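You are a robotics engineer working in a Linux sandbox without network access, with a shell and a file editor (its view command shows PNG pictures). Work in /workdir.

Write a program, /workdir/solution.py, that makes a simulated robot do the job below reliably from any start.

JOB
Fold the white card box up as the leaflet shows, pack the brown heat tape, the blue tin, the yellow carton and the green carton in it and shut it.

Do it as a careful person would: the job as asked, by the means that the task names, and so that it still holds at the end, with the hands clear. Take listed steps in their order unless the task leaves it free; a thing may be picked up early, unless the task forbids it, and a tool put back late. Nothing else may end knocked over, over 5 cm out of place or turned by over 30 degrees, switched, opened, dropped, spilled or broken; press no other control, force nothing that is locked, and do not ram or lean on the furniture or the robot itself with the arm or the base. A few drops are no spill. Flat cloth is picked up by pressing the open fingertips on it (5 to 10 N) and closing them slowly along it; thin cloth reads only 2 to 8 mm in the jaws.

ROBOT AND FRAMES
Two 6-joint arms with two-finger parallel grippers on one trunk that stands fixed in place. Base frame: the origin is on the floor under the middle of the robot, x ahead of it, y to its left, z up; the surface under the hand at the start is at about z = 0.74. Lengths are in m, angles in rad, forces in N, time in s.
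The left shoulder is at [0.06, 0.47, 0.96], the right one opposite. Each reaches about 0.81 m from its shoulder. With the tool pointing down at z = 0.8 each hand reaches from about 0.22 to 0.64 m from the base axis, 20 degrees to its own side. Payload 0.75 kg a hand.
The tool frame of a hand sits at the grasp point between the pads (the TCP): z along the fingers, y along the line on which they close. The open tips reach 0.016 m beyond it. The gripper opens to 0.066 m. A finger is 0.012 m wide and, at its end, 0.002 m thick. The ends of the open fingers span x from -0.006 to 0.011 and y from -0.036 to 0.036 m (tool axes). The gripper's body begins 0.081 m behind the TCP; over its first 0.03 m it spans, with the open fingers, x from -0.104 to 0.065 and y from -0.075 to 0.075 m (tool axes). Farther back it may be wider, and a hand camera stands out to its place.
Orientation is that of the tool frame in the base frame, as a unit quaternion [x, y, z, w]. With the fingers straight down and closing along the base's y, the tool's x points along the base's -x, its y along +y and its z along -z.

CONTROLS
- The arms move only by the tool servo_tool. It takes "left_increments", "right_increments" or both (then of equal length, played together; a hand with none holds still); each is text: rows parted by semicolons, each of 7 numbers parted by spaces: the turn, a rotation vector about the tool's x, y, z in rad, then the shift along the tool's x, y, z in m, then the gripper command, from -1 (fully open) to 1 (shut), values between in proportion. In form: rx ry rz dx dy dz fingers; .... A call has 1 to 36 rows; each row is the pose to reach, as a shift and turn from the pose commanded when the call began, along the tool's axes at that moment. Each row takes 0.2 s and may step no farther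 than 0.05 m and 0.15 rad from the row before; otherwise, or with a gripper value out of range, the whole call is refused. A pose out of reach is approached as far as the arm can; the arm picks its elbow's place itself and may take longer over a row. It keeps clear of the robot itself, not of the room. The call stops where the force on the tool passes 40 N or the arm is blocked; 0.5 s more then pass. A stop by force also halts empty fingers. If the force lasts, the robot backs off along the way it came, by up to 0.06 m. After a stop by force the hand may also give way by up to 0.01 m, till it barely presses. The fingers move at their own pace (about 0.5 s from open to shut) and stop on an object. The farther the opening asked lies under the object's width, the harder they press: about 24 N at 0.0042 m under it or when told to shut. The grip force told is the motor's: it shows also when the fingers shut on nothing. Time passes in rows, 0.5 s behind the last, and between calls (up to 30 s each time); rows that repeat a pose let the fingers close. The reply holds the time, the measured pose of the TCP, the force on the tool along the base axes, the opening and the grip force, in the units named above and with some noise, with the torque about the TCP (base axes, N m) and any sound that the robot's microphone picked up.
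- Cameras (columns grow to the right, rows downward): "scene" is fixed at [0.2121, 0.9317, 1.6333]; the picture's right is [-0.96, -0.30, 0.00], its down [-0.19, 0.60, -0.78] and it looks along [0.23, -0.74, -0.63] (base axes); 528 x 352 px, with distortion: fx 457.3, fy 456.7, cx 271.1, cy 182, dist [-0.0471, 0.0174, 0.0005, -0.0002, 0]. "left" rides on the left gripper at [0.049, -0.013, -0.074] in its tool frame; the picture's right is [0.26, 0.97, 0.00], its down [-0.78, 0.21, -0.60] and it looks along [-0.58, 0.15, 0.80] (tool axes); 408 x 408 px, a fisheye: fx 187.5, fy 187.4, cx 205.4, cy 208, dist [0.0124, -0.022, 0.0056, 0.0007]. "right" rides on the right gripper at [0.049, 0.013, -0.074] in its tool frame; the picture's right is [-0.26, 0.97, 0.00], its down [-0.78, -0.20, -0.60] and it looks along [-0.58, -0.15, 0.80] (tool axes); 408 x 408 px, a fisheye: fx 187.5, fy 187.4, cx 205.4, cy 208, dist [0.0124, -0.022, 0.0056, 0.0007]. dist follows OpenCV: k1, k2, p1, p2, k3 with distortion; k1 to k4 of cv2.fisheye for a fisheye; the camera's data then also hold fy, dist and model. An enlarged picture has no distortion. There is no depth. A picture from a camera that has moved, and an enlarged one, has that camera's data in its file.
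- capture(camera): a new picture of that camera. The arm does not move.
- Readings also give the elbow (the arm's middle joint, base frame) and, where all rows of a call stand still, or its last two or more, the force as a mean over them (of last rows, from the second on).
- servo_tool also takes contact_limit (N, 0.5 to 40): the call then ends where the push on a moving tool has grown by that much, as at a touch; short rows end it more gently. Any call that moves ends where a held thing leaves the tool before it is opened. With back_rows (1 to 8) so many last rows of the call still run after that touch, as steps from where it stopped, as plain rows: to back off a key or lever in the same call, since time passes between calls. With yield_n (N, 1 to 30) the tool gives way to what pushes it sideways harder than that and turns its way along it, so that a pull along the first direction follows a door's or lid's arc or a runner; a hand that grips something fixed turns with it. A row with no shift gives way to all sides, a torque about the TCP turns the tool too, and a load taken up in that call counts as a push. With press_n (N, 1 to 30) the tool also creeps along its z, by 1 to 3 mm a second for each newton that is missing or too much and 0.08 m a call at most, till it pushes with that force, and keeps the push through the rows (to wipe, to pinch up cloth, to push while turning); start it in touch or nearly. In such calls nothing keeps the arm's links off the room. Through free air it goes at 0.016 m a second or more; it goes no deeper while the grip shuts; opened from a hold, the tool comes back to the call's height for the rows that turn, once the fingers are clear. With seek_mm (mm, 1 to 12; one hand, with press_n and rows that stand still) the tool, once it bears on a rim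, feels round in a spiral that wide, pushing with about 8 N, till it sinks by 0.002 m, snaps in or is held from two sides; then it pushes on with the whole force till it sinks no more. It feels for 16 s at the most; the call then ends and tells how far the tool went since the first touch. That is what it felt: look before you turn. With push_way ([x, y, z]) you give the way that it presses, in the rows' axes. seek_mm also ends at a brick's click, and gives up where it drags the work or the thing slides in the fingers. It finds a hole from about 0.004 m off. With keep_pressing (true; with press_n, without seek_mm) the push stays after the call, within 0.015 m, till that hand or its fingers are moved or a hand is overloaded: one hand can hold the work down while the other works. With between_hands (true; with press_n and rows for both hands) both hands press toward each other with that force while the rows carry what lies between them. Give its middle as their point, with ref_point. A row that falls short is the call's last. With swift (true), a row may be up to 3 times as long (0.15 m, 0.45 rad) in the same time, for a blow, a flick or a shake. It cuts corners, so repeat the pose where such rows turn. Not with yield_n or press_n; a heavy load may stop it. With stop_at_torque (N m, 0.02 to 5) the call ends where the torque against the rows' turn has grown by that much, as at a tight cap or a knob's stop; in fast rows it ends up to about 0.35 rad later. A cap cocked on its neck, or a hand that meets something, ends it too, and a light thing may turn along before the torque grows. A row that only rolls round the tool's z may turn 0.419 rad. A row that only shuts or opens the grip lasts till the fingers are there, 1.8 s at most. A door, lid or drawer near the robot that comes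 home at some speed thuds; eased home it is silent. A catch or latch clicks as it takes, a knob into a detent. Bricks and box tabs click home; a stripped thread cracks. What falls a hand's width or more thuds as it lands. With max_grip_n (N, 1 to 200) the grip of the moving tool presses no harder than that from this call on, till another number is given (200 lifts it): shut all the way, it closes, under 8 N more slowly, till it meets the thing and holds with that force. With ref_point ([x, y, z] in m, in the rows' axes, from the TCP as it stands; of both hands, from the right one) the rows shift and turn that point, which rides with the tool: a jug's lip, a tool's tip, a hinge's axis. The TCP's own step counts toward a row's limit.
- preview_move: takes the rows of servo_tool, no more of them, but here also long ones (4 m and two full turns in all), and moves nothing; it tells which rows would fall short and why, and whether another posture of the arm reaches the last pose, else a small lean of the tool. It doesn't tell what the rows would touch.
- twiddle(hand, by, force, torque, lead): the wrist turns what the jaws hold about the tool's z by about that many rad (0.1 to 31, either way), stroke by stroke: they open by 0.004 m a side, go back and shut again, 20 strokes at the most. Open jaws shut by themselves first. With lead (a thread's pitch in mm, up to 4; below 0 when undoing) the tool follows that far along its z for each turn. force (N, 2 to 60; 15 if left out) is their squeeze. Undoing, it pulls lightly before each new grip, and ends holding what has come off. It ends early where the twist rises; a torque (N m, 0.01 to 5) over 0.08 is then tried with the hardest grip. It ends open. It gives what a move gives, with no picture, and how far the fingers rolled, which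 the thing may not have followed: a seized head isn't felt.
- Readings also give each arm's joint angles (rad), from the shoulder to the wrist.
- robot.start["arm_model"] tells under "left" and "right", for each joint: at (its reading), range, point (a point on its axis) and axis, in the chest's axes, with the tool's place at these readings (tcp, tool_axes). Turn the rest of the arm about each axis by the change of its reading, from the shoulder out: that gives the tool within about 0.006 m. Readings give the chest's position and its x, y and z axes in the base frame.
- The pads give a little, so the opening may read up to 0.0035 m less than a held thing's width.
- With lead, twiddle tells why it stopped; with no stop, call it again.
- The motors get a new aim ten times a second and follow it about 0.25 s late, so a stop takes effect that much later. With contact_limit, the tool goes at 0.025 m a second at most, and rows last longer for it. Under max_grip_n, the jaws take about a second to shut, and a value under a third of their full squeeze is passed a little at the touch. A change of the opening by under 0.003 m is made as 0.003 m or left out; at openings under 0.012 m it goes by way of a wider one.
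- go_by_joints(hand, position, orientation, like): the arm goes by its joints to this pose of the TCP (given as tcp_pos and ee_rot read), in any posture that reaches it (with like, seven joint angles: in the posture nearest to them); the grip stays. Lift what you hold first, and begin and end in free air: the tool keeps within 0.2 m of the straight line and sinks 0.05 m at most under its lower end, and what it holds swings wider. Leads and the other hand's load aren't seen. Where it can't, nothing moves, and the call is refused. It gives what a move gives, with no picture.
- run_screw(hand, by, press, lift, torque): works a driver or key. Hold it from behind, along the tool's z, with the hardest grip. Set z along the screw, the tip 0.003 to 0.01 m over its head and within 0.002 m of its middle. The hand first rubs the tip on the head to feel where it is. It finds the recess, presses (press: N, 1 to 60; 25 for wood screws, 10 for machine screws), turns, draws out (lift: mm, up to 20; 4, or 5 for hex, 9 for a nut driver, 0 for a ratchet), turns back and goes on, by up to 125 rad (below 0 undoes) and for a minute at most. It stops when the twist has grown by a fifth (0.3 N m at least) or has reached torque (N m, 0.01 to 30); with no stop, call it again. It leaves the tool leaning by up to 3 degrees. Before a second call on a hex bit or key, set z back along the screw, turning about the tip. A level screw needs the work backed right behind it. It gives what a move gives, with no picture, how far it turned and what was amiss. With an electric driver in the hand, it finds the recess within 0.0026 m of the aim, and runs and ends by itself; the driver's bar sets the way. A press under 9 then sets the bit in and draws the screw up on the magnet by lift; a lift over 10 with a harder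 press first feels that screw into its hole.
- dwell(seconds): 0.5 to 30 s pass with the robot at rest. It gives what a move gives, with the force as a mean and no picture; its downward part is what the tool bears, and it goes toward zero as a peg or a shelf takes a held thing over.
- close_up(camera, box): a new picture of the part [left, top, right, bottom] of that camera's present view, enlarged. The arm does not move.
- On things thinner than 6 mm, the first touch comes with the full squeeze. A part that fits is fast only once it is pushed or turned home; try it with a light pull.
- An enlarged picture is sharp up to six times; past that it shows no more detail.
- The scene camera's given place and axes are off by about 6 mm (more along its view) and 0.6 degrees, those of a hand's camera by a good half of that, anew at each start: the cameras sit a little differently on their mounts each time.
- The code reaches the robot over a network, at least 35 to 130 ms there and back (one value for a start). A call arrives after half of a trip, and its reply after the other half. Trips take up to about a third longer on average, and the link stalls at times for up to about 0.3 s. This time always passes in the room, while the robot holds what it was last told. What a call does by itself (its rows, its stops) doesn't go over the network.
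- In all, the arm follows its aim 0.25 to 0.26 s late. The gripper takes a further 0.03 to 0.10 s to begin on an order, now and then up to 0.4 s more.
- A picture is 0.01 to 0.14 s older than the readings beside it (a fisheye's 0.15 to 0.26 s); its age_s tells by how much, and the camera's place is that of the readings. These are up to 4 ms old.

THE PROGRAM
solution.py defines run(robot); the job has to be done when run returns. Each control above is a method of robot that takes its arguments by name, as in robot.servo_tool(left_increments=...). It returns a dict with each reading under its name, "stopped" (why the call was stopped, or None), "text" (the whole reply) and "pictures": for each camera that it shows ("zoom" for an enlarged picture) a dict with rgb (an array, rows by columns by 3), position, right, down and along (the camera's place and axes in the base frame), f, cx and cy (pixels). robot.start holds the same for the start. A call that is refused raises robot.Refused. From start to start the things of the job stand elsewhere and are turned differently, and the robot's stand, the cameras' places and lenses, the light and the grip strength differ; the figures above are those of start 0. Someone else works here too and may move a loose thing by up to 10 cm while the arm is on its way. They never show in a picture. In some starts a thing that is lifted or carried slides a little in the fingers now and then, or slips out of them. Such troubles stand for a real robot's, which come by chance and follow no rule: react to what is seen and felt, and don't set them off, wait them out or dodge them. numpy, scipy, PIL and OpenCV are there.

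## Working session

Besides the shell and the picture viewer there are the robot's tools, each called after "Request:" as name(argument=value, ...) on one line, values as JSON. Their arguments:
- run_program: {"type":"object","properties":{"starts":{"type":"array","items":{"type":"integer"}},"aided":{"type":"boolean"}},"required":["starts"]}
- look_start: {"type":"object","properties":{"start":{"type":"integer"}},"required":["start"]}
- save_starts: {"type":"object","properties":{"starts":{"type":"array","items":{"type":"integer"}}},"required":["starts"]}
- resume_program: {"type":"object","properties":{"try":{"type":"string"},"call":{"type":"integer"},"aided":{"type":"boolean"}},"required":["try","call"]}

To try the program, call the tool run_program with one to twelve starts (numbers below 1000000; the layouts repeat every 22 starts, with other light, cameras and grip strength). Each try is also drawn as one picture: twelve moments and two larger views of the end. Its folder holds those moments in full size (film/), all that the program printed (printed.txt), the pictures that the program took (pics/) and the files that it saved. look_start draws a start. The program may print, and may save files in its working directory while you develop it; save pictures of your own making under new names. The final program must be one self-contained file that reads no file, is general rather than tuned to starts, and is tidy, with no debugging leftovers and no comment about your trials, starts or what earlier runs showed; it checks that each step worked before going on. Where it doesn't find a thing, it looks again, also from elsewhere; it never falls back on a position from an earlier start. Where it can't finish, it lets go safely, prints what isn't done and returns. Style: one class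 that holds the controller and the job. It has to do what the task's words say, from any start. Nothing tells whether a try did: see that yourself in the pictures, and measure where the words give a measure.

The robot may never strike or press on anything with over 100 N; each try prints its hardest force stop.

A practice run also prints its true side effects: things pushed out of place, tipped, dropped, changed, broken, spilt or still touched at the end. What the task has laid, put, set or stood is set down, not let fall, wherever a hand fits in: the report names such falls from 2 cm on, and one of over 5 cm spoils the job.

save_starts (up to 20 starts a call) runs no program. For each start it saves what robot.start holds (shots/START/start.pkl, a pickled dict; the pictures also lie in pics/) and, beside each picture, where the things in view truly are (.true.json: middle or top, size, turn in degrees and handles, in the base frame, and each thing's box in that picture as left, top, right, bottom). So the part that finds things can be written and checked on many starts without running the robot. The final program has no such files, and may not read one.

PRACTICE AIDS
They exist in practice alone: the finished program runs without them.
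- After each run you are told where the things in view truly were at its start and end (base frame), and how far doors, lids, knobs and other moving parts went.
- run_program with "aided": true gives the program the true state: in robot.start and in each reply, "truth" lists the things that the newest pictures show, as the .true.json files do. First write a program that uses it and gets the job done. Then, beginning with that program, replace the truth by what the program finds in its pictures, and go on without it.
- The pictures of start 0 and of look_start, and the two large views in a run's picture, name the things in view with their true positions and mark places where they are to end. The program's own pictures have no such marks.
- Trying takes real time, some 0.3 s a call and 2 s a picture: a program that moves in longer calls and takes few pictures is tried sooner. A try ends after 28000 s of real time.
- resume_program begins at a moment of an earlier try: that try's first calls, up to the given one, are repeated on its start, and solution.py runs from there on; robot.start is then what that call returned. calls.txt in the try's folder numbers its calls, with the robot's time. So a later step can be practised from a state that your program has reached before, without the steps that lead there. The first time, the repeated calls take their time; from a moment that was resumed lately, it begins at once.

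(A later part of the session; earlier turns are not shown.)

```bash
cd /workdir; cat src/b_ctrl.py
```

```text
# ---------------------------------------------------------------- what is estimated from pictures

def make_state():
    """Slots of the estimated state, and the spread of each before anything is seen."""
    spreads = {'box': [0.5, 0.5, 0.2 * MM, 0.1 * DEG, 0.1 * DEG, 3], 'folds': [0.3 * DEG] * len(PANELS.names),
               'scene': [7 * MM] * 3 + [0.6 * DEG] * 3, 'jitter': [0.3 * MM] * 3 + [0.08 * DEG] * 3}
    for hand in HANDS:
        spreads[hand] = [0.8 * DEG] * 3 + [1.8 * DEG] * 3 + [4 * MM] * 3 + [0.2 * DEG] * 3 + [2 * MM] * 2
        spreads[hand + ' mount'] = [3.5 * MM] * 3 + [0.35 * DEG] * 3
    ends = np.cumsum([len(s) for s in spreads.values()])
    slots = {name: np.arange(end - len(s), end) for (name, s), end in zip(spreads.items(), ends)}
    return slots, np.concatenate(list(spreads.values()))


SLOT, SPREAD = make_state()


def nudged(T, by):
    return pose(turn(by[3:]) @ T[:3, :3], T[:3, 3] + by[:3])


class Trouble(Exception):
    pass


class Stopped(Trouble):
    pass


class BoxPacker:
    carrying = False

    def __init__(self, robot):
        self.robot = robot
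        start = robot.start
        chest = pose(Rotation.from_matrix(np.array(start['chest axes']).T).as_matrix(), start['chest position'])
        self.arm = {h: make_arm(start['arm_model'][h], chest) for h in HANDS}
        self.x, self.cov = np.zeros(len(SPREAD)), np.diag(SPREAD ** 2)
        self.q, self.opening, self.aim, self.plan, self.asked = {}, {}, {}, {}, {}
        self.sense, self.rested, self.trim, self.push = {}, {}, {}, {}
        self.take(start)
        self.mount = {}
        for h in HANDS:
            self.start_from_rest(h)
            self.mount[h] = inv(self.aim[h]) @ make_view(start['pictures'][h]).told

    # ------------------------------------------------------------ kinematics with the estimated errors

    def take(self, reply):
        """Keep a reply; the joint angles are refined with the steadier reading of the tool."""
        self.reply = reply
        for h in HANDS:
            told = pose(Rotation.from_quat(reply[h + '_ee_rot']).as_matrix(), reply[h + '_tcp_pos'])
            self.q[h] = self.joints_near(h, told, np.array(reply[h + '_joint angles'])[JOINTS])
            self.opening[h] = max(reply[h + '_grip_width'], 0)

    def joints_near(self, hand, told, q):
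        T, J, _ = forward(self.arm[hand], q)
        weight = np.array([1 / (0.2 * MM)] * 3 + [1 / (0.06 * DEG)] * 3) ** 2
        return q + np.linalg.solve(J.T @ (J * weight[:, None]) + np.eye(6) / (0.06 * DEG) ** 2, J.T @ (weight * gap(T, told)))

    def true_tool(self, hand, q, x=None):
        errors = (self.x if x is None else x)[SLOT[hand]]
        T, J, points = forward(self.arm[hand], q + errors[:6])
        T[:3, 3] += errors[6:9] + errors[12] * unit(points[2] - points[1]) + errors[13] * unit(points[4] - points[2])
        return about(np.array([0.35, 0, TABLE_Z]), errors[9:12], 1) @ T, J

    def tool(self, hand):
        return self.true_tool(hand, self.q[hand])[0]

    def solve(self, hand, target, q):
        """Joint angles near q that truly put the tool there, or None."""
        low, high = self.arm[hand].limits.T + np.array([[0.05], [-0.05]])
        low[2] = 0.3
        for _ in range(30):
            T, J = self.true_tool(hand, q)
            miss = gap(T, target)
            if np.abs(miss).max() < 3e-5:
                return q
            step = J.T @ np.linalg.solve(J @ J.T + 1e-5 * np.eye(6), miss)
            q = np.clip(q + step / max(1, np.abs(step).max() / 0.3), low, high)
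        return q if np.abs(miss).max() < 1e-3 else None

    # ------------------------------------------------------------ moving

    def route(self, hand, stops, speed, q=None):
        """Rows (joint angles, opening, push) through stops of (pose, opening, push); None if one is out of reach."""
        q = self.plan[hand] if q is None else q
        last, rows = (self.true_tool(hand, q)[0], self.asked[hand], self.push[hand]), []
        for stop in stops:
            g = gap(last[0], stop[0])
            n = int(np.ceil(max(np.linalg.norm(g[:3]) / (0.2 * speed), np.linalg.norm(g[3:]) / min(0.12, 1.2 * speed), 1e-3)))
            for t in np.arange(1, n + 1) / n:
                q = self.solve(hand, blend(last[0], stop[0], t), q)
                if q is None:
                    return None
                rows.append((q, (1 - t) * last[1] + t * stop[1], (1 - t) * last[2] + t * stop[2]))
            last = stop
        return rows

    def move(self, speed=0.06, hold=0, grip=200, braced=False, **stops):
        """Lead each named hand through its stops: a pose, or (pose, opening), or (pose, opening, push in N).

        With braced, the other hand, which holds the box down, leans against the sideways part of the push."""
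        routes = {}
        for h, path in stops.items():
            full, opening = [], self.asked[h]
            for stop in path if isinstance(path, list) else [path]:
                stop = stop if isinstance(stop, tuple) else (stop,)
                opening = stop[1] if len(stop) > 1 and stop[1] is not None else opening
                full.append((stop[0], opening, np.asarray(stop[2], float) if len(stop) > 2 else np.zeros(3)))
            routes[h] = self.route(h, full, speed)
            if routes[h] is None:
                raise Trouble(f'the {h} hand cannot reach a place')
        if braced:
            other = OTHER[h]
            routes[other] = [(self.plan[other], self.asked[other], np.r_[-0.6 * push[:2], self.push[other][2]])
                             for _, _, push in routes[h]]
        self.play(routes, hold, max_grip_n=grip)

    def play(self, routes, hold=0, **options):
        count = max(len(rows) for rows in routes.values())
        aims = {}
        for h, rows in routes.items():
            aims[h] = []
            for q, opening, push in rows + rows[-1:] * (count - len(rows)):
                bend = forward(self.arm[h], q)[1][:3].T @ push / STIFFNESS
                travel = q + bend / 4 - self.rested[h]
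                moving = np.abs(travel) > 0.06 * DEG
                self.sense[h] = np.where(moving, np.sign(travel), self.sense[h])
                self.rested[h] = self.rested[h] + moving * travel
                lead = servo_lag(self.arm[h], q, self.sense[h]) + bend + self.trim[h]
                aims[h].append((forward(self.arm[h], q + lead)[0], opening))
            self.plan[h], self.asked[h], self.push[h] = rows[-1]
        steps, last = [], {h: self.aim[h] for h in aims}
        for k in range(count):
            sizes = [np.linalg.norm(gap(last[h], aims[h][k][0]).reshape(2, 3), axis=1) / (0.048, 0.145) for h in aims]
            n = max(1, int(np.ceil(np.max(sizes))))
            steps += [{h: (blend(last[h], aims[h][k][0], (i + 1) / n), aims[h][k][1]) for h in aims} for i in range(n)]
            last = {h: aims[h][k][0] for h in aims}
        steps += steps[-1:] * hold
        while steps:
            text, part = {}, steps[:36]
            for h in part[0]:
                rows = [(inv(self.aim[h]) @ step[h][0], 1 - 2 * np.clip(step[h][1] / JAW_MAX, 0, 1)) for step in part]
                text[h + '_increments'] = '; '.join(' '.join('%.6f' % v for v in (*rotvec(D), *D[:3, 3], grip)) for D, grip in rows)
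                self.aim[h] = part[-1][h][0]
            self.take(self.robot.servo_tool(**text, **options))
            self.after_call(aims)
            why, steps = self.reply['stopped'], steps[36:]
            if why and 'left the tool' in why and not self.carrying:
                print('   resumed', why[:18])
                idle = {h: (self.aim[h], self.asked[h]) for h in HANDS}
                steps = [{**idle, **step} for step in part[int(re.search(r'row (\d+)', why)[1]) - 1:] + steps]
                self.aim = {h: forward(self.arm[h], self.q[h])[0] for h in HANDS}
                steps.insert(0, {h: (blend(self.aim[h], T, 0.5), opening) for h, (T, opening) in steps[0].items()})
            elif why or 'short' in self.reply['text']:
                for h in HANDS:
                    self.start_from_rest(h)
                raise Stopped(why or 'a move fell short')

    def start_from_rest(self, hand):
        self.aim[hand] = forward(self.arm[hand], self.q[hand])[0]
        self.plan[hand], self.rested[hand], self.asked[hand] = self.q[hand], self.q[hand], self.opening[hand]
        self.sense[hand], self.trim[hand], self.push[hand] = np.zeros(6), np.zeros(6), np.zeros(3)

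    def after_call(self, aims):
        pass

    def joints_for(self, hand, target):
        """The joint angles for a pose with the elbow up and the wrist bent the usual way, or None."""
        wrist = apply(target, -0.2 * Z) - self.arm[hand].point[1]
        waist = self.arm[hand].at[0] + np.sign(self.arm[hand].axis[0, 2]) * wrap(
            np.arctan2(wrist[1], wrist[0]) - np.arctan2(*(self.arm[hand].point[4] - self.arm[hand].point[1])[1::-1]))
        for swing, roll in ((0, 0), (0, 2), (0, -2), (1.3, 0), (-1.3, 0), (1.3, -2), (-1.3, 2), (2.3, -2), (-2.3, 2)):
            q = self.solve(hand, target, np.array([waist, 0.5, 1.4, swing, 1.0, roll]))
            if q is not None and q[4] > 0:
                return q
        return None

    def travel(self, speed=0.2, hold=0, **stops):
        """Swing each named hand through free air by its joints; stops as for move."""
        routes = {}
        for h, path in stops.items():
            q, opening, routes[h] = self.plan[h], self.asked[h], []
            for stop in path if isinstance(path, list) else [path]:
                target, width = stop if isinstance(stop, tuple) else (stop, opening)
                end = self.joints_for(h, target)
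                if end is None:
                    raise Trouble(f'the {h} hand cannot reach a place')
                shifted = np.linalg.norm(gap(forward(self.arm[h], q)[0], target)[:3])
                n = int(np.ceil(max(shifted / (0.2 * speed), np.abs(end - q).max() / 0.12, 1e-3)))
                routes[h] += [(q + t * (end - q), opening + t * (width - opening), np.zeros(3)) for t in np.arange(1, n + 1) / n]
                q, opening = end, width
        self.play(routes, hold, max_grip_n=200)

    def miss(self, hand):
        """Shift from where the fingertips are planned to be to where they are."""
        return apply(self.tool(hand), TIP) - apply(self.true_tool(hand, self.plan[hand])[0], TIP)

    def settle(self, *hands, within=0.8 * MM, tries=2):
        """In free air: learn what the joints still lack of the plan, and make it up."""
        for _ in range(tries):
            off = [h for h in hands if np.linalg.norm(self.miss(h)) > within]
            if not off:
                return
            for h in off:
                lack = self.plan[h] - self.q[h]
                sense = np.where(np.abs(lack) > 0.06 * DEG, np.sign(lack), self.sense[h])
                self.trim[h] += np.clip(lack, -DEG, DEG)
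                self.sense[h] = sense
            self.play({h: [(self.plan[h], self.asked[h], self.push[h])] for h in off}, hold=1)

    def jaws(self, hold=1, **openings):
        self.play({h: [(self.plan[h], opening, self.push[h])] for h, opening in openings.items()}, hold)

    # ------------------------------------------------------------ seeing

    def box(self, x=None):
        b = (self.x if x is None else x)[SLOT['box']]
        return pose(turn(Z * b[5]) @ turn((b[3], b[4], 0)), (b[0], b[1], TABLE_Z + CARD / 2 + b[2]))

    def frames(self):
        return panel_frames(self.box(), self.x[SLOT['folds']])

    def fold(self, name):
        return self.x[SLOT['folds'][PANELS.index[name]]]

    def loosen(self, slots, spread):
        self.cov[slots, slots] += np.square(spread)

    def forget(self, slots, value, spread):
        slots = np.atleast_1d(slots)
        self.cov[slots, :] = self.cov[:, slots] = 0
        self.x[slots], self.cov[slots, slots] = value, np.square(spread)

    def expect(self, name, angle, spread):
        self.forget(SLOT['folds'][PANELS.index[name]], angle * DEG, spread * DEG)

    def box_may_have_slid(self, by=3 * MM):
        self.loosen(SLOT['box'][[0, 1, 5]], np.array([by, by, by / 0.12]))

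    def camera(self, view, x=None):
        x = self.x if x is None else x
        if view.name == 'scene':
            return nudged(view.told, x[SLOT['scene']])
        mount = nudged(self.mount[view.name], x[SLOT[view.name + ' mount']])
        return nudged(self.true_tool(view.name, view.q, x)[0], x[SLOT['jitter']]) @ mount

    def slopes(self, function, slots):
        """How a pose that depends on the state shifts and turns with these slots."""
        T, slopes = function(self.x), np.zeros((6, len(self.x)))
        for i in slots:
            x = self.x.copy()
            x[i] += 1e-5
            slopes[:, i] = gap(T, function(x)) / 1e-5
        return slopes

    def picture(self, name, box=None):
        if box is None:
            reply = self.robot.capture(camera=name)
        else:
            reply = self.robot.close_up(camera=name, box=[int(v) for v in box])
        self.seen = reply
        return self.prepare(name, reply['pictures'][name if box is None else 'zoom'])

    def prepare(self, name, picture):
        view = make_view(picture)
        view.name = name
        if name in HANDS:
            view.q = self.joints_near(name, view.told @ inv(self.mount[name]), self.q[name])
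        view.hands = {h: (self.q[h], self.opening[h]) for h in HANDS}
        view.card = cv2.GaussianBlur(np.log(view.rgb[..., 2].astype(np.float32) + 15), (0, 0), 0.7)
        return view

    def refine(self, measure, rounds):
        """Fold a picture into the state. measure(cov) gives offsets in pixels, their slopes and their weights."""
        prior, information, cov = self.x.copy(), np.linalg.inv(self.cov), self.cov
        for k in range(rounds):
            offsets, J, weights, reach = measure(cov, k)
            step = np.zeros(len(prior))
            for _ in range(4):
                scale = np.maximum(reach / 4, 0.5)
                w = weights / (1 + ((offsets - J @ step) / scale) ** 2) / (1.5 * scale) ** 2
                H = information + J.T @ (J * w[:, None])
                step = np.linalg.solve(H, J.T @ (w * offsets) + information @ (prior - self.x))
            self.x = self.x + step
            cov = 0.3 * cov + 0.7 * np.linalg.inv(H)
        self.cov = np.linalg.inv(H)
        return offsets - J @ step, weights

    def fit_fingers(self, hand, view):
        """Find where the hand's camera sits from the outline of its own fingertips."""
        slots = SLOT[hand + ' mount']
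        points, directions = finger_rims(self.opening[hand])
        dark = cv2.GaussianBlur(-view.rgb.mean(2).astype(np.float32), (0, 0), 0.8)

        def measure(cov, k):
            mount = nudged(self.mount[hand], self.x[slots])
            pixels, G = project_with_slope(view, mount, points)
            t = np.einsum('nij,nj->ni', G, directions)
            normals = t[:, ::-1] * (1, -1) / np.linalg.norm(t, axis=1)[:, None]
            reach = np.full(len(points), (36, 24, 16, 10, 6, 4, 3)[k])
            offsets, depth = find_falls(dark, pixels, normals, reach, 12)
            g = np.einsum('ni,nij->nj', normals, G)
            J = np.zeros((len(points), len(self.x)))
            J[:, slots] = np.c_[-g, np.cross(g, points - mount[:3, 3])]
            return offsets, J, (depth > 0) * 1.0, reach

        rest, used = self.refine(measure, 7)
        return np.mean((np.abs(rest) < 1) & (used > 0))

    def hand_mask(self, view, camera):
        """Where the fingers and the other dark parts of the robot cover the picture."""
        mask = cv2.morphologyEx((view.rgb.max(2) < 60).astype(np.uint8), cv2.MORPH_OPEN, np.ones((9, 9)))
        for h, (q, opening) in view.hands.items():
            tool = self.true_tool(h, q)[0] if h != view.name else camera @ inv(nudged(self.mount[h], self.x[SLOT[h + ' mount']]))
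            for side in (1, -1):
                rings = apply(tool, finger_corners(side, opening)).reshape(4, 4, 3)
                for a, b in zip(rings, rings[1:]):
                    for t in np.linspace(0, 0.75, 4):
                        corners = np.r_[a + t * (b - a), a + (t + 0.25) * (b - a)]
                        if apply(inv(camera), corners)[:, 2].min() > 0:
                            pixels = np.clip(project(view, camera, corners), -2000, 2000).astype(np.int32)
                            cv2.fillConvexPoly(mask, cv2.convexHull(pixels), 1)
        return cv2.dilate(mask, np.ones((7, 7))).astype(np.float32)

    def rim_pixels(self, view, camera, frames, only=None):
        points, along, outward, panel = seen_rims(frames, camera[:3, 3], only)
        pixels, G = project_with_slope(view, camera, points)
        t = np.einsum('nij,nj->ni', G, along)
        length = np.linalg.norm(t, axis=1)
        normals = t[:, ::-1] * (1, -1) / length[:, None]
        normals *= np.sign((normals * np.einsum('nij,nj->ni', G, outward)).sum(1))[:, None]
        keep = shows(view, pixels)
        return points[keep], pixels[keep], normals[keep], np.einsum('ni,nij->nj', normals, G)[keep], panel[keep], length[keep]

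    def fit_box(self, view, rounds=8):
        """Fit the box's rims to a picture; gives the share of the expected rims that was found, by panel."""
        self.forget(SLOT['jitter'], 0, SPREAD[SLOT['jitter']])
        own = SLOT['scene'] if view.name == 'scene' else np.r_[SLOT[view.name], SLOT[view.name + ' mount'], SLOT['jitter']]
        eye_slopes = self.slopes(lambda x: self.camera(view, x), own)
        box_slopes = self.slopes(self.box, SLOT['box'])
        mask = self.hand_mask(view, self.camera(view))

        def measure(cov, k):
            camera, frames = self.camera(view), self.frames()
            points, pixels, normals, g, panel, length = self.rim_pixels(view, camera, frames)
            if len(points) < 5:
                raise Trouble('the box is out of view')
            J = np.c_[-g, np.cross(g, points - camera[:3, 3])] @ eye_slopes
            J -= np.c_[-g, np.cross(g, points - frames[0, :3, 3])] @ box_slopes
            hinges = np.einsum('nij,nj->ni', frames[:, :3, :3], PANELS.axis)
            pivots = np.einsum('nij,nj->ni', frames[:, :3, :3], PANELS.pivot) + frames[:, :3, 3]
            J[:, SLOT['folds']] = (np.cross(hinges, points[:, None] - pivots) * g[:, None]).sum(2) * PANELS.moved_by[panel]
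            reach = np.clip(2.5 * np.sqrt(((J @ cov) * J).sum(1)), 2, 25)
            offsets, depth = find_falls(view.card, pixels, normals, reach, 0.08)
            view.free = sample(mask, pixels)[0] == 0
            found = pixels + normals * offsets[:, None]
            usable = (depth > 0) & view.free & shows(view, found) & (sample(mask, found)[0] == 0)
            view.panel, view.pixels = panel, pixels
            return offsets, J, usable * np.minimum(1, length * 4 * MM / 3), reach

        rest, used = self.refine(measure, rounds)
        view.hit = (np.abs(rest) < 1) & (used > 0)
        return view.hit.sum() / max(view.free.sum(), 1)
```

```bash
cd /workdir; cat src/c_job.py; cat src/dev.py
```

```text
    # ------------------------------------------------------------ holding the box down

    def at(self, tip, R):
        """Tool pose with the middle of the fingertips at a point; both given in the box's frame."""
        return self.box() @ pose(R, np.asarray(tip, float) - R @ TIP)

    def leaning(self, hand, lean):
        """Tool axes in the box's frame for a hand that leans towards its own shoulder, its jaws across the box."""
        side = 1 if hand == 'left' else -1
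        return axes((0, -side * np.sin(lean * DEG), -np.cos(lean * DEG)), side * Y)

    def hold_down(self, hand, u, v, lean=35, opening=40 * MM, force=15):
        R = self.leaning(hand, lean)
        low = (finger_corners(1, opening)[:4] - TIP) @ R[2]
        above, near, on = (self.at((u, v, CARD / 2 - low.min() + h), R) for h in (60 * MM, 5 * MM, 0))
        self.reach(hand, above, opening)
        self.move(speed=0.08, **{hand: near})
        self.move(speed=0.02, hold=1, **{hand: [on, (on, opening, -force * Z)]})

    def let_go(self, hand, rise=60 * MM):
        self.play({hand: [(self.plan[hand], self.asked[hand], self.push[hand] * t) for t in (0.6, 0.3, 0)]})
        self.move(speed=0.1, **{hand: shift(rise * Z) @ self.planned(hand)})

    def planned(self, hand):
        return self.true_tool(hand, self.plan[hand])[0]

    def reach(self, hand, target, opening, clear=TABLE_Z + 0.07, hold=0):
        """Go through free air to a pose, by way of a height that clears the box."""
        stops = [shift(max(clear - apply(T, TIP)[2], 0) * Z) @ T for T in (self.planned(hand), target)]
        self.travel(hold=hold, **{hand: [stops[0], (stops[1], opening), (target, opening)]})

    # ------------------------------------------------------------ working at a crease

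    def crease(self, name, along=0.0, towards=Y, lean=0.0):
        """A frame on a panel's crease: x leads out over the flat panel, z is the inner side of the panel it hangs on.

        The hand's camera is to be on the side of the box's direction `towards`, and the hand leans that way."""
        i = PANELS.index[name]
        way = PANELS.way[i]
        frame = self.frames()[PANELS.parent[i]] @ pose(np.c_[way, np.cross(Z, way), Z], PANELS.pivot[i])
        facing = np.sign(frame[:3, 1] @ self.box()[:3, :3] @ towards)
        return SimpleNamespace(frame=frame @ shift(facing * along * Y), outer=facing, inner=-facing,
                               upright=axes((0, -facing * np.sin(lean * DEG), -np.cos(lean * DEG)), facing * Y))

    def footed(self, crease, roll, opening, finger, out, height):
        """Tool pose rolled over the crease, with one fingertip this far out from it and this high."""
        R = turn(-Y * roll * DEG) @ crease.upright
        place = out * X - R @ (TIP + finger * opening / 2 * Y)
        place[2] = height - (finger_corners(finger, opening)[:4] @ R[2]).min()
        return crease.frame @ pose(R, place)

    def ease(self, hand):
        """Take the push and the squeeze off a hand where it stands."""
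        opening = self.opening[hand] + 2 * MM
        self.play({hand: [(self.plan[hand], opening, self.push[hand] * t) for t in (1, 0.6, 0.3, 0)]})

    def lever_up(self, hand, crease, width, start, high=33):
        """One stroke: a finger pins the card inside the crease, the other grips the panel's rim and rolls it up."""
        inset, low = 9 * MM, -3.3
        squeeze, press = 16, -16 * Z

        def rim(roll, angle):
            corner = turn(-Y * angle * DEG) @ (width, 0, -CARD / 2) - (-inset, 0, CARD / 2)
            across, _, up = turn(Y * roll * DEG) @ corner
            return across - 0.095 * max(up, 0), up

        def stroke(roll):
            angles = np.arange(roll, roll + 90)
            opening = rim(roll, angles[np.argmin([abs(rim(roll, a)[1] - rim(low, start)[1]) for a in angles])])[0]
            return self.footed(crease, roll, opening - MM, crease.inner, -inset, CARD / 2), opening - 8 * MM, press

        opening = rim(low, start)[0]
        outside = opening - inset
        self.reach(hand, self.footed(crease, -7, opening, crease.outer, outside + 4 * MM, 15 * MM), opening)
        self.move(speed=0.02, hold=1, **{hand: [
            self.footed(crease, -7, opening, crease.outer, outside + 4 * MM, -CARD / 2),
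            self.footed(crease, -6, opening, crease.outer, outside - MM, -CARD / 2),
            (self.footed(crease, low, opening, crease.inner, -inset - MM, CARD / 2), opening, press)]})
        self.play({hand: [(self.plan[hand], opening - 8 * MM, press)]}, hold=3, max_grip_n=squeeze)
        self.note('squeezed', hand, opening)
        try:
            self.move(speed=0.07, grip=squeeze, **{hand: [stroke(roll) for roll in np.linspace(0, high, 8)]})
            self.note('top', hand, stroke(high)[1] + 8 * MM)
        except Stopped as e:
            print('   stopped', e)
        wide = width + inset + 8 * MM
        self.ease(hand)
        self.move(speed=0.1, hold=2, **{hand: [
            (self.footed(crease, high - 5, wide, crease.inner, -inset - 2 * MM, 4 * MM), wide),
            self.footed(crease, 0, wide, crease.inner, -inset - 2 * MM, 25 * MM)]})

    def swing(self, hand, crease, links, shapes, torque, opening=50 * MM):
        """Carry a raised panel's rim round with the pad of the outer finger, through these angles of its creases."""
        roll, depth = -10, 8 * MM

        def stop(angles, back=0.0, effort=1.0):
            headings = np.cumsum(angles) * DEG
            ways = np.c_[np.cos(headings), 0 * headings, np.sin(headings)]
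            normal = np.cross(ways[-1], Y)
            rim = links @ ways - normal * CARD / 2
            slant = max(headings[-1], (84.4 + roll) * DEG)
            dip = min(depth, (rim[2] + CARD / 2 - 0.5 * MM) / np.sin(slant))
            out, _, height = rim - dip * np.array([np.cos(slant), 0, np.sin(slant)])
            bent = np.clip((angles[0] - shapes[0][0]) / 100, 0, 1)
            force = normal * torque * np.sqrt(bent) / (np.sum(links) - depth) - ways[-1] * np.interp(headings[-1] / DEG, (35, 70), (3, 0))
            return self.footed(crease, roll, opening, crease.outer, out + back, height), opening, effort * crease.frame[:3, :3] @ force

        first = stop(shapes[0], 6 * MM, 0)
        self.move(speed=0.08, **{hand: [(shift(20 * MM * Z) @ first[0], opening), first]})
        self.move(speed=0.04, hold=2, braced=True, **{hand: [stop(shapes[0], 0, 0)] + [stop(angles) for angles in shapes]})
        return stop

    def stand_by(self, hand):
        side = 1 if hand == 'left' else -1
        self.reach(hand, pose(axes(-Z, side * Y), (0.38, 0.04 + side * 0.37, TABLE_Z + 0.15)), self.asked[hand])

    def fold_over(self, hand, name, width, angle, torque, hold, lever, **how):
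        """Fold a panel that lies on the table, so far past upright that it springs back to about upright."""
        other = HANDS[hand == 'left']
        for _ in range(5):
            if self.fold(name) > 8 * DEG:
                break
            self.lever_up(hand, self.crease(name, **lever), width, max(self.fold(name) / DEG, 0))
            self.expect(name, 12, 8)
            self.check(hand, 'levered')
        crease = self.crease(name, **how)
        self.move(speed=0.1, **{hand: self.footed(crease, -10, 50 * MM, crease.outer, width + 6 * MM, 30 * MM)})
        self.hold_down(other, **hold)
        stop = self.swing(hand, crease, np.array([width]), np.linspace(self.fold(name) / DEG, angle, 13)[:, None], torque)
        self.note('swung', hand)
        self.settle(hand, within=1.5 * MM)
        self.take(self.robot.dwell(seconds=8))
        self.note('settled', hand)
        self.check(hand, 'over', fit=False)
        self.trim[hand] *= 0
        rest = 0.58 * angle
        clear = stop([rest], 8 * MM, 0)[0]
        self.move(speed=0.06, hold=2, braced=True, **{hand: [stop([a], 0, 0.3) for a in np.linspace(angle, rest, 5)] + [clear, shift(30 * MM * Z) @ clear]})
        self.expect(name, rest, 8)
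        self.check(hand, 'rest')
        self.let_go(other)
        self.stand_by(other)

    # ------------------------------------------------------------ pushing at a panel that stands free

    def frames_with(self, **angles):
        folds = self.x[SLOT['folds']].copy()
        for name, angle in angles.items():
            folds[PANELS.index[name]] = angle * DEG
        return panel_frames(self.box(), folds)

    def against(self, frame, name, point, R, opening=0.0, finger=0):
        """Tool pose with a fingertip (0: both) at a point of a panel, backed off till it just touches the outer face."""
        tool = pose(R, apply(frame, (*point, 0)) - R @ (TIP + finger * opening / 2 * Y))
        rings = np.array([finger_corners(side, opening).reshape(4, 4, 3) for side in ((finger,) if finger else (1, -1))])
        t = np.linspace(0, 1, 27)[:, None, None, None]
        points = apply(inv(frame) @ tool, (rings[:, 0] + t * (rings[:, 1] - rings[:, 0])).reshape(-1, 3))
        depth = points[covers(PANELS.index[name], points, MM), 2].max() + CARD / 2
        return shift(-depth * frame[:3, 2]) @ tool

    def fold_ear(self, hand, name, angle=160, lean=18):
        i, axes_ = PANELS.index[name], self.box()[:3, :3]
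        side, opening = np.sign(PANELS.pivot[i, 0]), 28 * MM
        finger = side * np.sign(self.leaning(hand, lean)[0, 1])

        def stop(a, back=0.0, force=0.0, up=0.0):
            frame = self.frames_with(**{name: a})[i]
            point = (side * (SIDE_U + np.interp(a, (0, 90), (8, 15)) * MM), PANELS.way[i, 1] * (EAR_V + 34 * MM))
            R = axes_ @ turn(Y * side * np.interp(a, (0, 120), (5, 0)) * DEG) @ self.leaning(hand, lean)
            place = self.against(frame, name, point, R, opening, finger)
            return shift(frame[:3, :3] @ (side * up, 0, -back)) @ place, opening, force * frame[:3, 2]

        start, rest = self.fold(name) / DEG, 0.65 * (angle - 16)
        self.reach(hand, stop(start, 11 * MM, up=40 * MM)[0], opening)
        self.move(speed=0.06, hold=2, **{hand: [stop(start, 10 * MM)] + [stop(a, 0, 1.2) for a in np.linspace(start, angle, 14)]})
        self.note('ear', hand)
        self.check(hand, 'over', fit=False)
        self.move(speed=0.07, hold=2, **{hand: [stop(a) for a in np.linspace(angle, rest, 5)] + [stop(rest, 12 * MM), stop(rest, 12 * MM, up=40 * MM)]})
        self.expect(name, rest, 8)
        self.check(hand, 'rest')

    def square_side(self, hand, name, lean):
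        i, R = PANELS.index[name], self.box()[:3, :3] @ self.leaning(hand, lean)
        point = (np.sign(PANELS.pivot[i, 0]) * (SIDE_U + 26 * MM), 0.04)

        def stop(a, back=0.0, force=0.0):
            frame = self.frames_with(**{name: a})[i]
            return shift(-back * frame[:3, 2]) @ self.against(frame, name, point, R), 0, force * frame[:3, 2]

        start = self.fold(name) / DEG
        first = stop(start, 10 * MM)[0]
        self.reach(hand, shift(25 * MM * Z) @ first, 0)
        self.move(speed=0.04, hold=8, **{hand: [first] + [stop(a, 0, 2) for a in np.linspace(start, 95, 4)]})
        self.check(hand, 'pushed', fit=False)
        self.move(speed=0.05, hold=2, **{hand: [first, shift(30 * MM * Z) @ first]})
        self.check(hand, 'squared')

    # ------------------------------------------------------------ the front wall

    def raise_front(self):
        hand, how = 'left', dict(towards=-X)
        for _ in range(5):
            if self.fold('top') + self.fold('inner') > 8 * DEG:
                break
            self.lever_up(hand, self.crease('top', **how), 41.8 * MM, max((self.fold('top') + self.fold('inner')) / DEG, 0), high=36)
            self.expect('top', 2, 2)
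            self.expect('inner', 18, 8)
            self.check(hand, 'levered')
        crease = self.crease('front', **how)
        self.move(speed=0.1, left=self.footed(crease, -10, 50 * MM, crease.outer, 86 * MM, 30 * MM))
        self.hold_down('right', 0, -0.05, lean=40, opening=25 * MM)
        start = np.array([self.fold(name) / DEG for name in ('front', 'top', 'inner')])
        shapes = np.linspace(start, (89, 11, 38), 14)
        stop = self.swing(hand, crease, np.array([38.1, 6.7, 35.1]) * MM, shapes, 0.16, opening=40 * MM)
        self.note('swung', hand)
        self.check(hand, 'over', fit=False)
        clear = stop((45, 3, 23), 10 * MM, 0)[0]
        self.move(speed=0.08, hold=2, braced=True, left=[stop(a, 0, 0.3) for a in np.linspace(shapes[-1], (45, 3, 23), 5)] + [clear, shift(25 * MM * Z) @ clear])
        for name, angle in (('front', 45), ('top', 3), ('inner', 23)):
            self.expect(name, angle, 6)
        self.check(hand, 'rest')

    def astride(self, shape, lean, opening=None, back=0.0, force=0.0, reach=27 * MM):
        """The left hand over the front wall: one fingertip on the inner wall, the other this far off the outer one."""
        crease = self.crease('front', towards=-X)
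        frames = self.frames_with(front=shape[0], top=shape[1], inner=shape[2])
        R = crease.frame[:3, :3] @ turn(Y * lean * DEG) @ crease.upright
        inner, front = frames[PANELS.index['inner']], frames[PANELS.index['front']]
        place = shift(-back * inner[:3, 2]) @ self.against(inner, 'inner', (0, 0.1164 + reach), R, 0, crease.inner)
        across = crease.outer * R[:, 1]
        if opening is None:
            opening = (apply(inv(front) @ place, TIP)[2] + CARD / 2) / -(across @ front[:3, 2])
        return shift(across * opening / 2) @ place, opening, force * inner[:3, 2]


# ================================================================ development only
import pickle, os
np.set_printoptions(precision=1, suppress=True, linewidth=200, floatmode='fixed')
TRUE_NAMES = {'front wall': 'front', 'wall top': 'top', 'inner wall': 'inner', 'back wall': 'back', 'lid': 'lid', 'lid flap': 'flap',
              'left side': 'side+', 'right side': 'side-', 'left front ear': 'front ear+', 'right front ear': 'front ear-',
              'left back ear': 'back ear+', 'right back ear': 'back ear-', 'left lid wing': 'wing+', 'right lid wing': 'wing-'}


SNAPS = {}


class Counter:
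    def __init__(self, robot, n=0):
        self._r, self.n = robot, n
        self.start, self.Refused = robot.start, robot.Refused

    def __getattr__(self, k):
        def f(**kw):
            self.n += 1
            return getattr(self._r, k)(**kw)
        return f


class Dev(BoxPacker):
    verbose = False

    def truth(self, reply=None):
        out = {}
        for t in (reply or self.seen).get('truth') or []:
            n = t['name'].replace('white card box ', '')
            if n in TRUE_NAMES: out[TRUE_NAMES[n]] = t['now']
            if t['name'] == 'white card box': out['box'] = t
        return out

    def use_truth(self, reply=None, spread=2):
        t = self.truth(reply)
        for n, a in t.items():
            if n != 'box': self.expect(n, a, spread if abs(a) > .5 else 0.3)
        return t

    def overlay(self, view, tag):
        k = 2 if view.fisheye else 1
        im = cv2.resize(view.rgb[:, :, ::-1], None, fx=k, fy=k, interpolation=cv2.INTER_CUBIC)
        if hasattr(view, 'hit'):
            for p, hit, free in zip(view.pixels, view.hit, view.free):
                if free: cv2.circle(im, tuple(int(round((c + .5) * k - .5)) for c in p), 1, (0, 200, 0) if hit else (0, 0, 255), -1)
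        cv2.imwrite('o%03d_%s.jpg' % (self.robot.n, tag), im)

    def report(self, tag, share=None):
        t = self.truth(); b = self.x[SLOT['box']]
        s = '#%d %s %.0f %.0f %.0f' % (self.robot.n, tag, b[0] * 1000, b[1] * 1000, b[5] / DEG)
        if 'box' in t:
            c = t['box']['centre']; yaw = wrap((t['box']['yaw'] - 180) * DEG)
            if np.linalg.norm(b[:2] - c[:2]) > .0028 or abs(yaw - b[5]) > 1.5 * DEG or t['box']['tilt']: s += ' (T %.0f %.0f %.0f tilt %s)' % (c[0] * 1000, c[1] * 1000, yaw / DEG, t['box']['tilt'])
        if share is not None: s += ' fit %.2f' % share
        for n in PANELS.names[1:]:
            a = t.get(n, self.fold(n) / DEG); said = self.__dict__.setdefault('said', {})
            off = n in t and abs(self.fold(n) / DEG - a) > 3
            if abs(a - said.get(n, 0)) > 1.4 or off:
                s += ' | %s %s%.0f' % (n, '%.0f/T' % (self.fold(n) / DEG) if off else '' if n in t else '~', a); said[n] = a
        print(s)

    def zoom(self, point=(0, 0, 0.01), half=0.09):
        view = self.scene_view
        p = apply(self.box(), point); c = self.camera(view)
        u, v = project(view, c, p); k = view.f[0] * half / np.linalg.norm(p - c[:3, 3])
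        return self.picture('scene', [max(0, u - 1.5 * k), max(0, v - k), min(527, u + 1.5 * k), min(351, v + k)])

    def peek(self, name, tag, fit=True, **kw):
        view = self.zoom(**kw) if name == 'scene' else self.picture(name)
        t = self.use_truth()
        share = None
        if fit:
            if 'box' in t and np.linalg.norm(self.x[:2] - t['box']['centre'][:2]) > 0.003:
                self.forget(SLOT['box'][[0, 1, 5]], [*t['box']['centre'][:2], wrap((t['box']['yaw'] - 180) * DEG)], [.002, .002, .02])
            share = self.fit_box(view)
        self.overlay(view, tag); self.report(tag, share); self.snap()
        return view

    def after_call(self, aims):
        if hasattr(self, 'scene_view'): self.snap()
        if self.verbose:
            B = self.box()
            print('  #%d' % self.robot.n, *['%s tip %s miss %s w %.1f/%.0fN F %s' % (h[0], apply(inv(B) @ self.tool(h), TIP) * 1000, B[:3, :3].T @ self.miss(h) * 1000, self.opening[h] * 1000, self.reply[h + '_grip_force'], B[:3, :3].T @ self.reply[h + '_force']) for h in aims])
        for line in self.reply['text'].split('\n'):
            if any(w in line for w in ('sound', 'click', 'thud', 'heard', 'short')): print('  #%d' % self.robot.n, line[:200])

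    def snap(self):
        d = {k: v for k, v in self.__dict__.items() if k not in ('robot', 'seen', 'notes', 'reply', 'scene_view')}
        d['reply'] = {k: v for k, v in self.reply.items() if k != 'pictures'}
        d['scene_view'] = SimpleNamespace(**{k: v for k, v in vars(self.scene_view).items() if k not in ('rgb', 'card')})
        SNAPS[self.robot.n] = pickle.dumps((self.robot.n, d))

    def save(self, tag):
        self.snap(); print('CHECKPOINT', tag, 'call', self.robot.n)
        pickle.dump(SNAPS, open('snaps.pkl', 'wb'))

    @classmethod
    def load(cls, robot, path):
        n, d = pickle.loads(path) if isinstance(path, bytes) else pickle.load(open(path, 'rb'))
        self = cls.__new__(cls); self.__dict__.update(d); self.robot = Counter(robot, n); self.seen = {}
        return self

    notes = True

    def note(self, tag, hand, expect=None):
        if not self.notes: return
        B = self.box()[:3, :3].T
        print('   #%d %s %s w %.1f%s/%.0fN miss %s F %s' % (self.robot.n, tag, hand[0], self.opening[hand] * 1000, '' if expect is None else '(%.1f)' % (expect * 1000), self.reply[hand + '_grip_force'], B @ self.miss(hand) * 1000, B @ self.reply[hand + '_force']))

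    def check(self, cam, tag, fit=True):
        if fit: self.box_may_have_slid()
        return self.peek(cam, tag, fit=fit)

    def calibrate_with_truth(self):
        self.seen = self.robot.start
        t = self.truth()['box']
        self.forget(SLOT['box'][[0, 1, 5]], [*t['centre'][:2], wrap((t['yaw'] - 180) * DEG)], [.01, .01, .03])
        self.scene_view = self.prepare('scene', self.robot.start['pictures']['scene'])
        down = axes(-Z, -X)
        for h, s in (('left', 1), ('right', -1)):
            o = HANDS[h == 'left']
            c = self.box()[:3, 3]
            base = np.array([c[0] - 0.03, c[1] if s > 0 else min(c[1] - 0.1, 0), 0.83])
            self.move(speed=0.2, hold=2, **{o: pose(down, (0.3, -s * 0.3, 0.98)), h: pose(down, base)})
            print('fingers', h, self.fit_fingers(h, self.picture(h, [110, 110, 310, 310])), self.x[SLOT[h + ' mount']][:3] * 1000)
            for k, (yaw, tilt, d) in enumerate(((0, (0, 0), (0, 0, 0)), (-1.4 * s, (-.5 * s, -.5), (.06, 0, -.02)), (0.6 * s, (-.5 * s, .4), (-.05, 0, -.02)))):
                if k: self.move(speed=0.2, hold=2, **{h: pose(turn((*tilt, 0)) @ turn(Z * yaw) @ down, base + d)})
                self.peek(h, 'cal')


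def run(robot):
    import traceback
    j = Dev.load(robot, CK) if 'CK' in globals() else Dev(Counter(robot)); j.verbose = False; j.notes = True
    try:
        job(j)
    except Trouble:
        print(traceback.format_exc()[-400:])
    j.save('end')
```

```bash
cd /workdir; for f in 15 23 24 25 27 30; do echo "#### e$f"; cat exp/e$f.py; done
```

```text
#### e15
def job(j):
    if not hasattr(j, 'rested'): j.rested = dict(j.plan); j.x[SLOT['left'][8]] += 0.6 * MM
    j.notes = False
    j.stand_by('right')
    for name, u, ll, sl in (('side-', .015, 5, 14), ('side+', -.015, 14, 22)):
        j.fold_over('left', name, 37 * MM, 144, 0.16, hold=dict(u=u, v=-.045, lean=36, force=17, opening=.05), lever=dict(along=.04, lean=ll), along=.045, lean=sl)
    j.save('sides')
    for hand, end, v in (('right', 'back', .045), ('left', 'front', -.045)):
        j.stand_by(hand)
        j.hold_down(OTHER[hand], 0, v, lean=36 if hand == 'left' else 25, force=10, opening=.025)
        for s in '+-':
            j.fold_ear(hand, end + ' ear' + s, lean=18 if s == '+' else 10)
        if hand == 'left':
            for s in '-+': j.square_side(hand, 'side' + s, lean=18 if s == '+' else 10)
        j.let_go(OTHER[hand])
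    j.save('ears')
    j.stand_by('right')
    j.raise_front(); j.save('raised'); j.notes = True
    j.roll_front()
    j.let_go('right')
#### e23
def further(self, name, u, lean, angle=149, torque=.17):
    hand='left'; width=37*MM
    crease = self.crease(name, along=.045, lean=lean)
    self.reach(hand, self.footed(crease, -10, 50 * MM, crease.outer, 25 * MM, 60 * MM), .05)
    self.hold_down('right', u=u, v=-.045, lean=36, force=17, opening=.05)
    for k in range(3):
        a0 = self.fold(name) / DEG
        stop = self.swing(hand, crease, np.array([width]), np.linspace(a0, angle, 8)[:, None], torque * (100/(angle-a0))**.5)
        self.settle(hand, within=1.5 * MM)
        self.take(self.robot.dwell(seconds=3))
        self.note('settled', hand); self.check(hand, 'over', fit=False)
        self.trim[hand] *= 0
        clear = stop([86], 8 * MM, 0)[0]
        self.move(speed=0.06, hold=2, braced=True, **{hand: [stop([a], 0, 0.3) for a in np.linspace(angle, 86, 5)] + [clear, shift(20 * MM * Z) @ clear]})
        self.check(hand, 'rest')
        if self.fold(name) > 87.5 * DEG: break
        angle += 4
    self.let_go('right'); self.stand_by('right')
def ears(j):
    j.notes = False
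    for hand, end, v in (('right', 'back', .092), ('left', 'front', -.092)):
        j.stand_by(hand)
        j.hold_down(OTHER[hand], 0, v, lean=26, force=14, opening=.06)
        for s in '+-':
            j.fold_ear(hand, end + ' ear' + s)
        if hand == 'left':
            for s in '-+': j.square_side(hand, 'side' + s, lean=18 if s == '+' else 10)
        j.let_go(OTHER[hand])
    j.save('ears')
def roll(j):
    start = [j.fold(n) / DEG for n in ('front', 'top', 'inner')]
    first = j.astride(start, 28, .048, 10 * MM)
    j.move(speed=0.08, left=[(shift(20 * MM * Z) @ first[0], first[1]), first])
    path = [j.astride(a, 28, .048, 0, 2) for a in np.linspace(start, (87, 14, 30), 6)]
    path += [j.astride(a, 28, .048, 0, 5) for a in np.linspace((87, 14, 30), (88, 62, 52), 6)[1:]]
    j.move(speed=0.05, hold=1, braced=True, left=path)
    j.note('down', 'left'); j.check('left', 'down', fit=False)
    for a, lean in (((89, 65, 55), 28), ((90, 75, 62), 20), ((90, 82, 70), 12), ((90, 87, 81), 5), ((90, 90, 90), 0)):
        T, w, f = j.astride(a, lean)
        j.move(speed=0.03, hold=2, left=[(T, w - 3 * MM, -4 * Z)])
        j.note(a, 'left', w); j.check('left', 'pinch', fit=False)
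def job(j):
    j.stand_by('right')
    further(j, 'side-', .015, 14); further(j, 'side+', -.015, 22)
    ears(j)
    j.stand_by('right')
    j.raise_front(); j.save('raised'); j.notes = True
    roll(j)
#### e24
def job(j):
    for a, lean in (((90, 90, 50), 8), ((90, 90, 60), -2), ((90, 80, 80), 2), ((90, 74, 96), 6), ((90, 72, 108), 8)):
        T, w, f = j.astride(a, lean, reach=29*MM)
        j.move(speed=0.03, hold=2, left=[(T, w - 4 * MM, -1 * Z)])
        j.note(a, 'left', w); j.check('left', 'pinch', fit=False)
    for a, lean in (((90, 90, 90), -3),):
        T, w, f = j.astride(a, lean, reach=29*MM)
        j.move(speed=0.03, hold=2, left=[(T, w - 4 * MM, -5 * Z)])
        j.note(a, 'left', w); j.check('left', 'pinch', fit=False)
    j.note('holder', 'right')
#### e25
def job(j):
    T = j.planned('left'); c = apply(T, TIP); ax = j.box()[:3, 0]
    for grip, lean, f in ((12, 0, 6), (6, 0, 8), (6, -4, 12), (4, 0, 12), (4, -4, 16)):
        j.move(speed=0.03, hold=6, grip=grip, left=[(about(c, ax, -lean * DEG) @ T, 0, -f * Z)])
        j.note((grip, lean, f), 'left'); j.check('left', 'pinch', fit=False)
    j.move(speed=0.03, hold=3, left=[(T, 13*MM, 0 * Z)])
    j.note('open', 'left'); j.check('left', 'open', fit=False)
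#### e27
def over(self, hand, name, width, angle, torque, hold, lever, opening=.05, **how):
    other = OTHER[hand]; self.working = [name]
    for _ in range(5):
        if self.fold(name) > 8 * DEG: break
        self.lever_up(hand, self.crease(name, **lever), width, max(self.fold(name) / DEG, 0), high=36)
        self.expect(name, 12, 8)
        self.check(hand, 'levered')
    crease = self.crease(name, **how)
    self.move(speed=0.1, **{hand: (self.footed(crease, -10, opening, crease.outer, width + 6 * MM, 30 * MM), opening)})
    self.hold_down(other, **hold)
    stop = self.swing(hand, crease, np.array([width]), np.linspace(self.fold(name) / DEG, angle, 13)[:, None], torque, opening)
    self.note('swung', hand)
    self.check(hand, 'over', fit=False)
    rest = 0.66 * (angle - 14)
    clear = stop([rest], 8 * MM, 0)[0]
    self.move(speed=0.06, hold=2, braced=True, **{hand: [stop([a], 0, 0.3) for a in np.linspace(angle, rest, 5)] + [clear, shift(30 * MM * Z) @ clear]})
    self.expect(name, rest, 8)
    self.check(hand, 'rest')
    self.let_go(other)
    self.stand_by(other)
def wing(j, s, angle=150, u=.0, v=-.12, hl=26, lean=18, op=.035):
    over(j, 'right', 'wing' + s, 29.3 * MM, angle, .12, hold=dict(u=u if s == '-' else -u, v=v, lean=hl, force=20, opening=.06), lever=dict(towards=-Y, along=.025, lean=8), opening=op, towards=-Y, along=.036, lean=lean)
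def flap(j, angle=150, v=-.118, hl=28, op=.028):
    over(j, 'right', 'flap', 29.3 * MM, angle, .13, hold=dict(u=-.0, v=v, lean=hl, force=20, opening=.03), lever=dict(towards=-X), opening=op, towards=-X)
def seat(j):
    j.jaws(left=.022)
    j.move(speed=0.06, hold=2, left=shift(45 * MM * Z) @ j.planned('left')); j.check('left', 'free')
    R = j.crease('front', towards=-X); R = j.box()[:3,:3].T @ R.frame[:3,:3] @ R.upright
    j.move(speed=.05, left=[(j.at((0, .067, .05), R), 0)])
    j.move(speed=.02, hold=3, left=[j.at((0, .067, .041), R), (j.at((0, .067, .040), R), 0, -22 * Z)]); j.note('seat', 'left'); j.check('left', 'seat', fit=False)
    j.let_go('left'); j.check('left', 'seated'); j.let_go('right')
def job(j):
    seat(j); j.stand_by('left'); j.save('tray'); j.notes=False
    wing(j, '-', lean=8, hl=30, u=.01); wing(j, '+', hl=30); j.save('wings'); flap(j, 130, v=-.095)
#### e30
def again(self, name, hold, opening, dwell, angle=176, torque=.19, **how):
    hand, width = 'right', 29.3 * MM; self.working = [name]
    crease = self.crease(name, **how)
    self.reach(hand, self.footed(crease, -10, opening, crease.outer, 22 * MM, 50 * MM), opening)
    if hold: self.hold_down('left', **hold)
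    stop = self.swing(hand, crease, np.array([width]), np.linspace(self.fold(name) / DEG, angle, 10)[:, None], torque, opening)
    if dwell: self.take(self.robot.dwell(seconds=dwell))
    self.note('swung', hand); self.check(hand, 'over', fit=False)
    clear = stop([88], 8 * MM, 0)[0]
    self.move(speed=0.06, hold=2, braced=True, **{hand: [stop([a], 0, 0.3) for a in np.linspace(angle, 88, 5)] + [clear, shift(30 * MM * Z) @ clear]})
    self.expect(name, 90, 8); self.check(hand, 'rest')
    self.let_go('left'); self.stand_by('left')
def flap_pinch(j, back, flap, opening, out=0.0):
    frame = j.frames_with(back=back, lid=0, flap=flap)[PANELS.index['flap']]
    R = axes(frame[:3, 1], -frame[:3, 0])
    return pose(R, apply(frame, (0, -0.2426 - 0.012 - out, 0)) - R @ TIP), opening
def carry(j):
    j.working = ['flap', 'lid']
    crease = j.crease('back', towards=-X); op = .042
    def stop(b, l, back=0., f=0., dip=8 * MM):
        h = np.array([b, b + l]) * DEG; out, z = np.array([np.cos(h), np.sin(h)]) @ (38.1 * MM, 132.9 * MM)
        return j.footed(crease, -10, op, crease.outer, out + 1.4 * MM + back, max(z - dip, -1.0 * MM)), op, crease.frame[:3, :3] @ (-f * X)
    first = stop(0, 0, 8 * MM)
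    j.reach('right', shift(45 * MM * Z) @ first[0], op)
    j.hold_down('left', 0, 0.02, lean=24, opening=.04, force=14)
    j.move(speed=.04, hold=2, right=[first, stop(0, 0, 0, 2), stop(5, 2, 0, 2), stop(10, 5, 0, 2)]); j.note('start', 'right'); j.check('right', 'start', fit=False)
    j.move(speed=.06, hold=2, right=[stop(b, l, 0, 1) for b, l in ((20, 10), (30, 15), (40, 22), (50, 28), (55, 30))]); j.note('carried', 'right'); j.check('right', 'carried', fit=False)
    j.move(speed=.08, hold=2, right=[stop(b, l) for b, l in ((50, 28), (35, 18), (22, 10))] + [stop(22, 10, .02)]); j.check('right', 'rest', fit=False)
def job(j):
    hold = dict(u=.01, v=-.12, lean=30, force=20, opening=.06)
    again(j, 'wing-', hold, .035, 0, towards=-Y, along=.02, lean=8)
    again(j, 'wing+', {**hold, 'u': 0}, .035, 6, towards=-Y, along=.02, lean=18)
    j.save('wings')
    again(j, 'flap', dict(u=0, v=-.095, lean=28, force=20, opening=.03), .028, 6, towards=-X)
    j.save('flap')
    carry(j)
```

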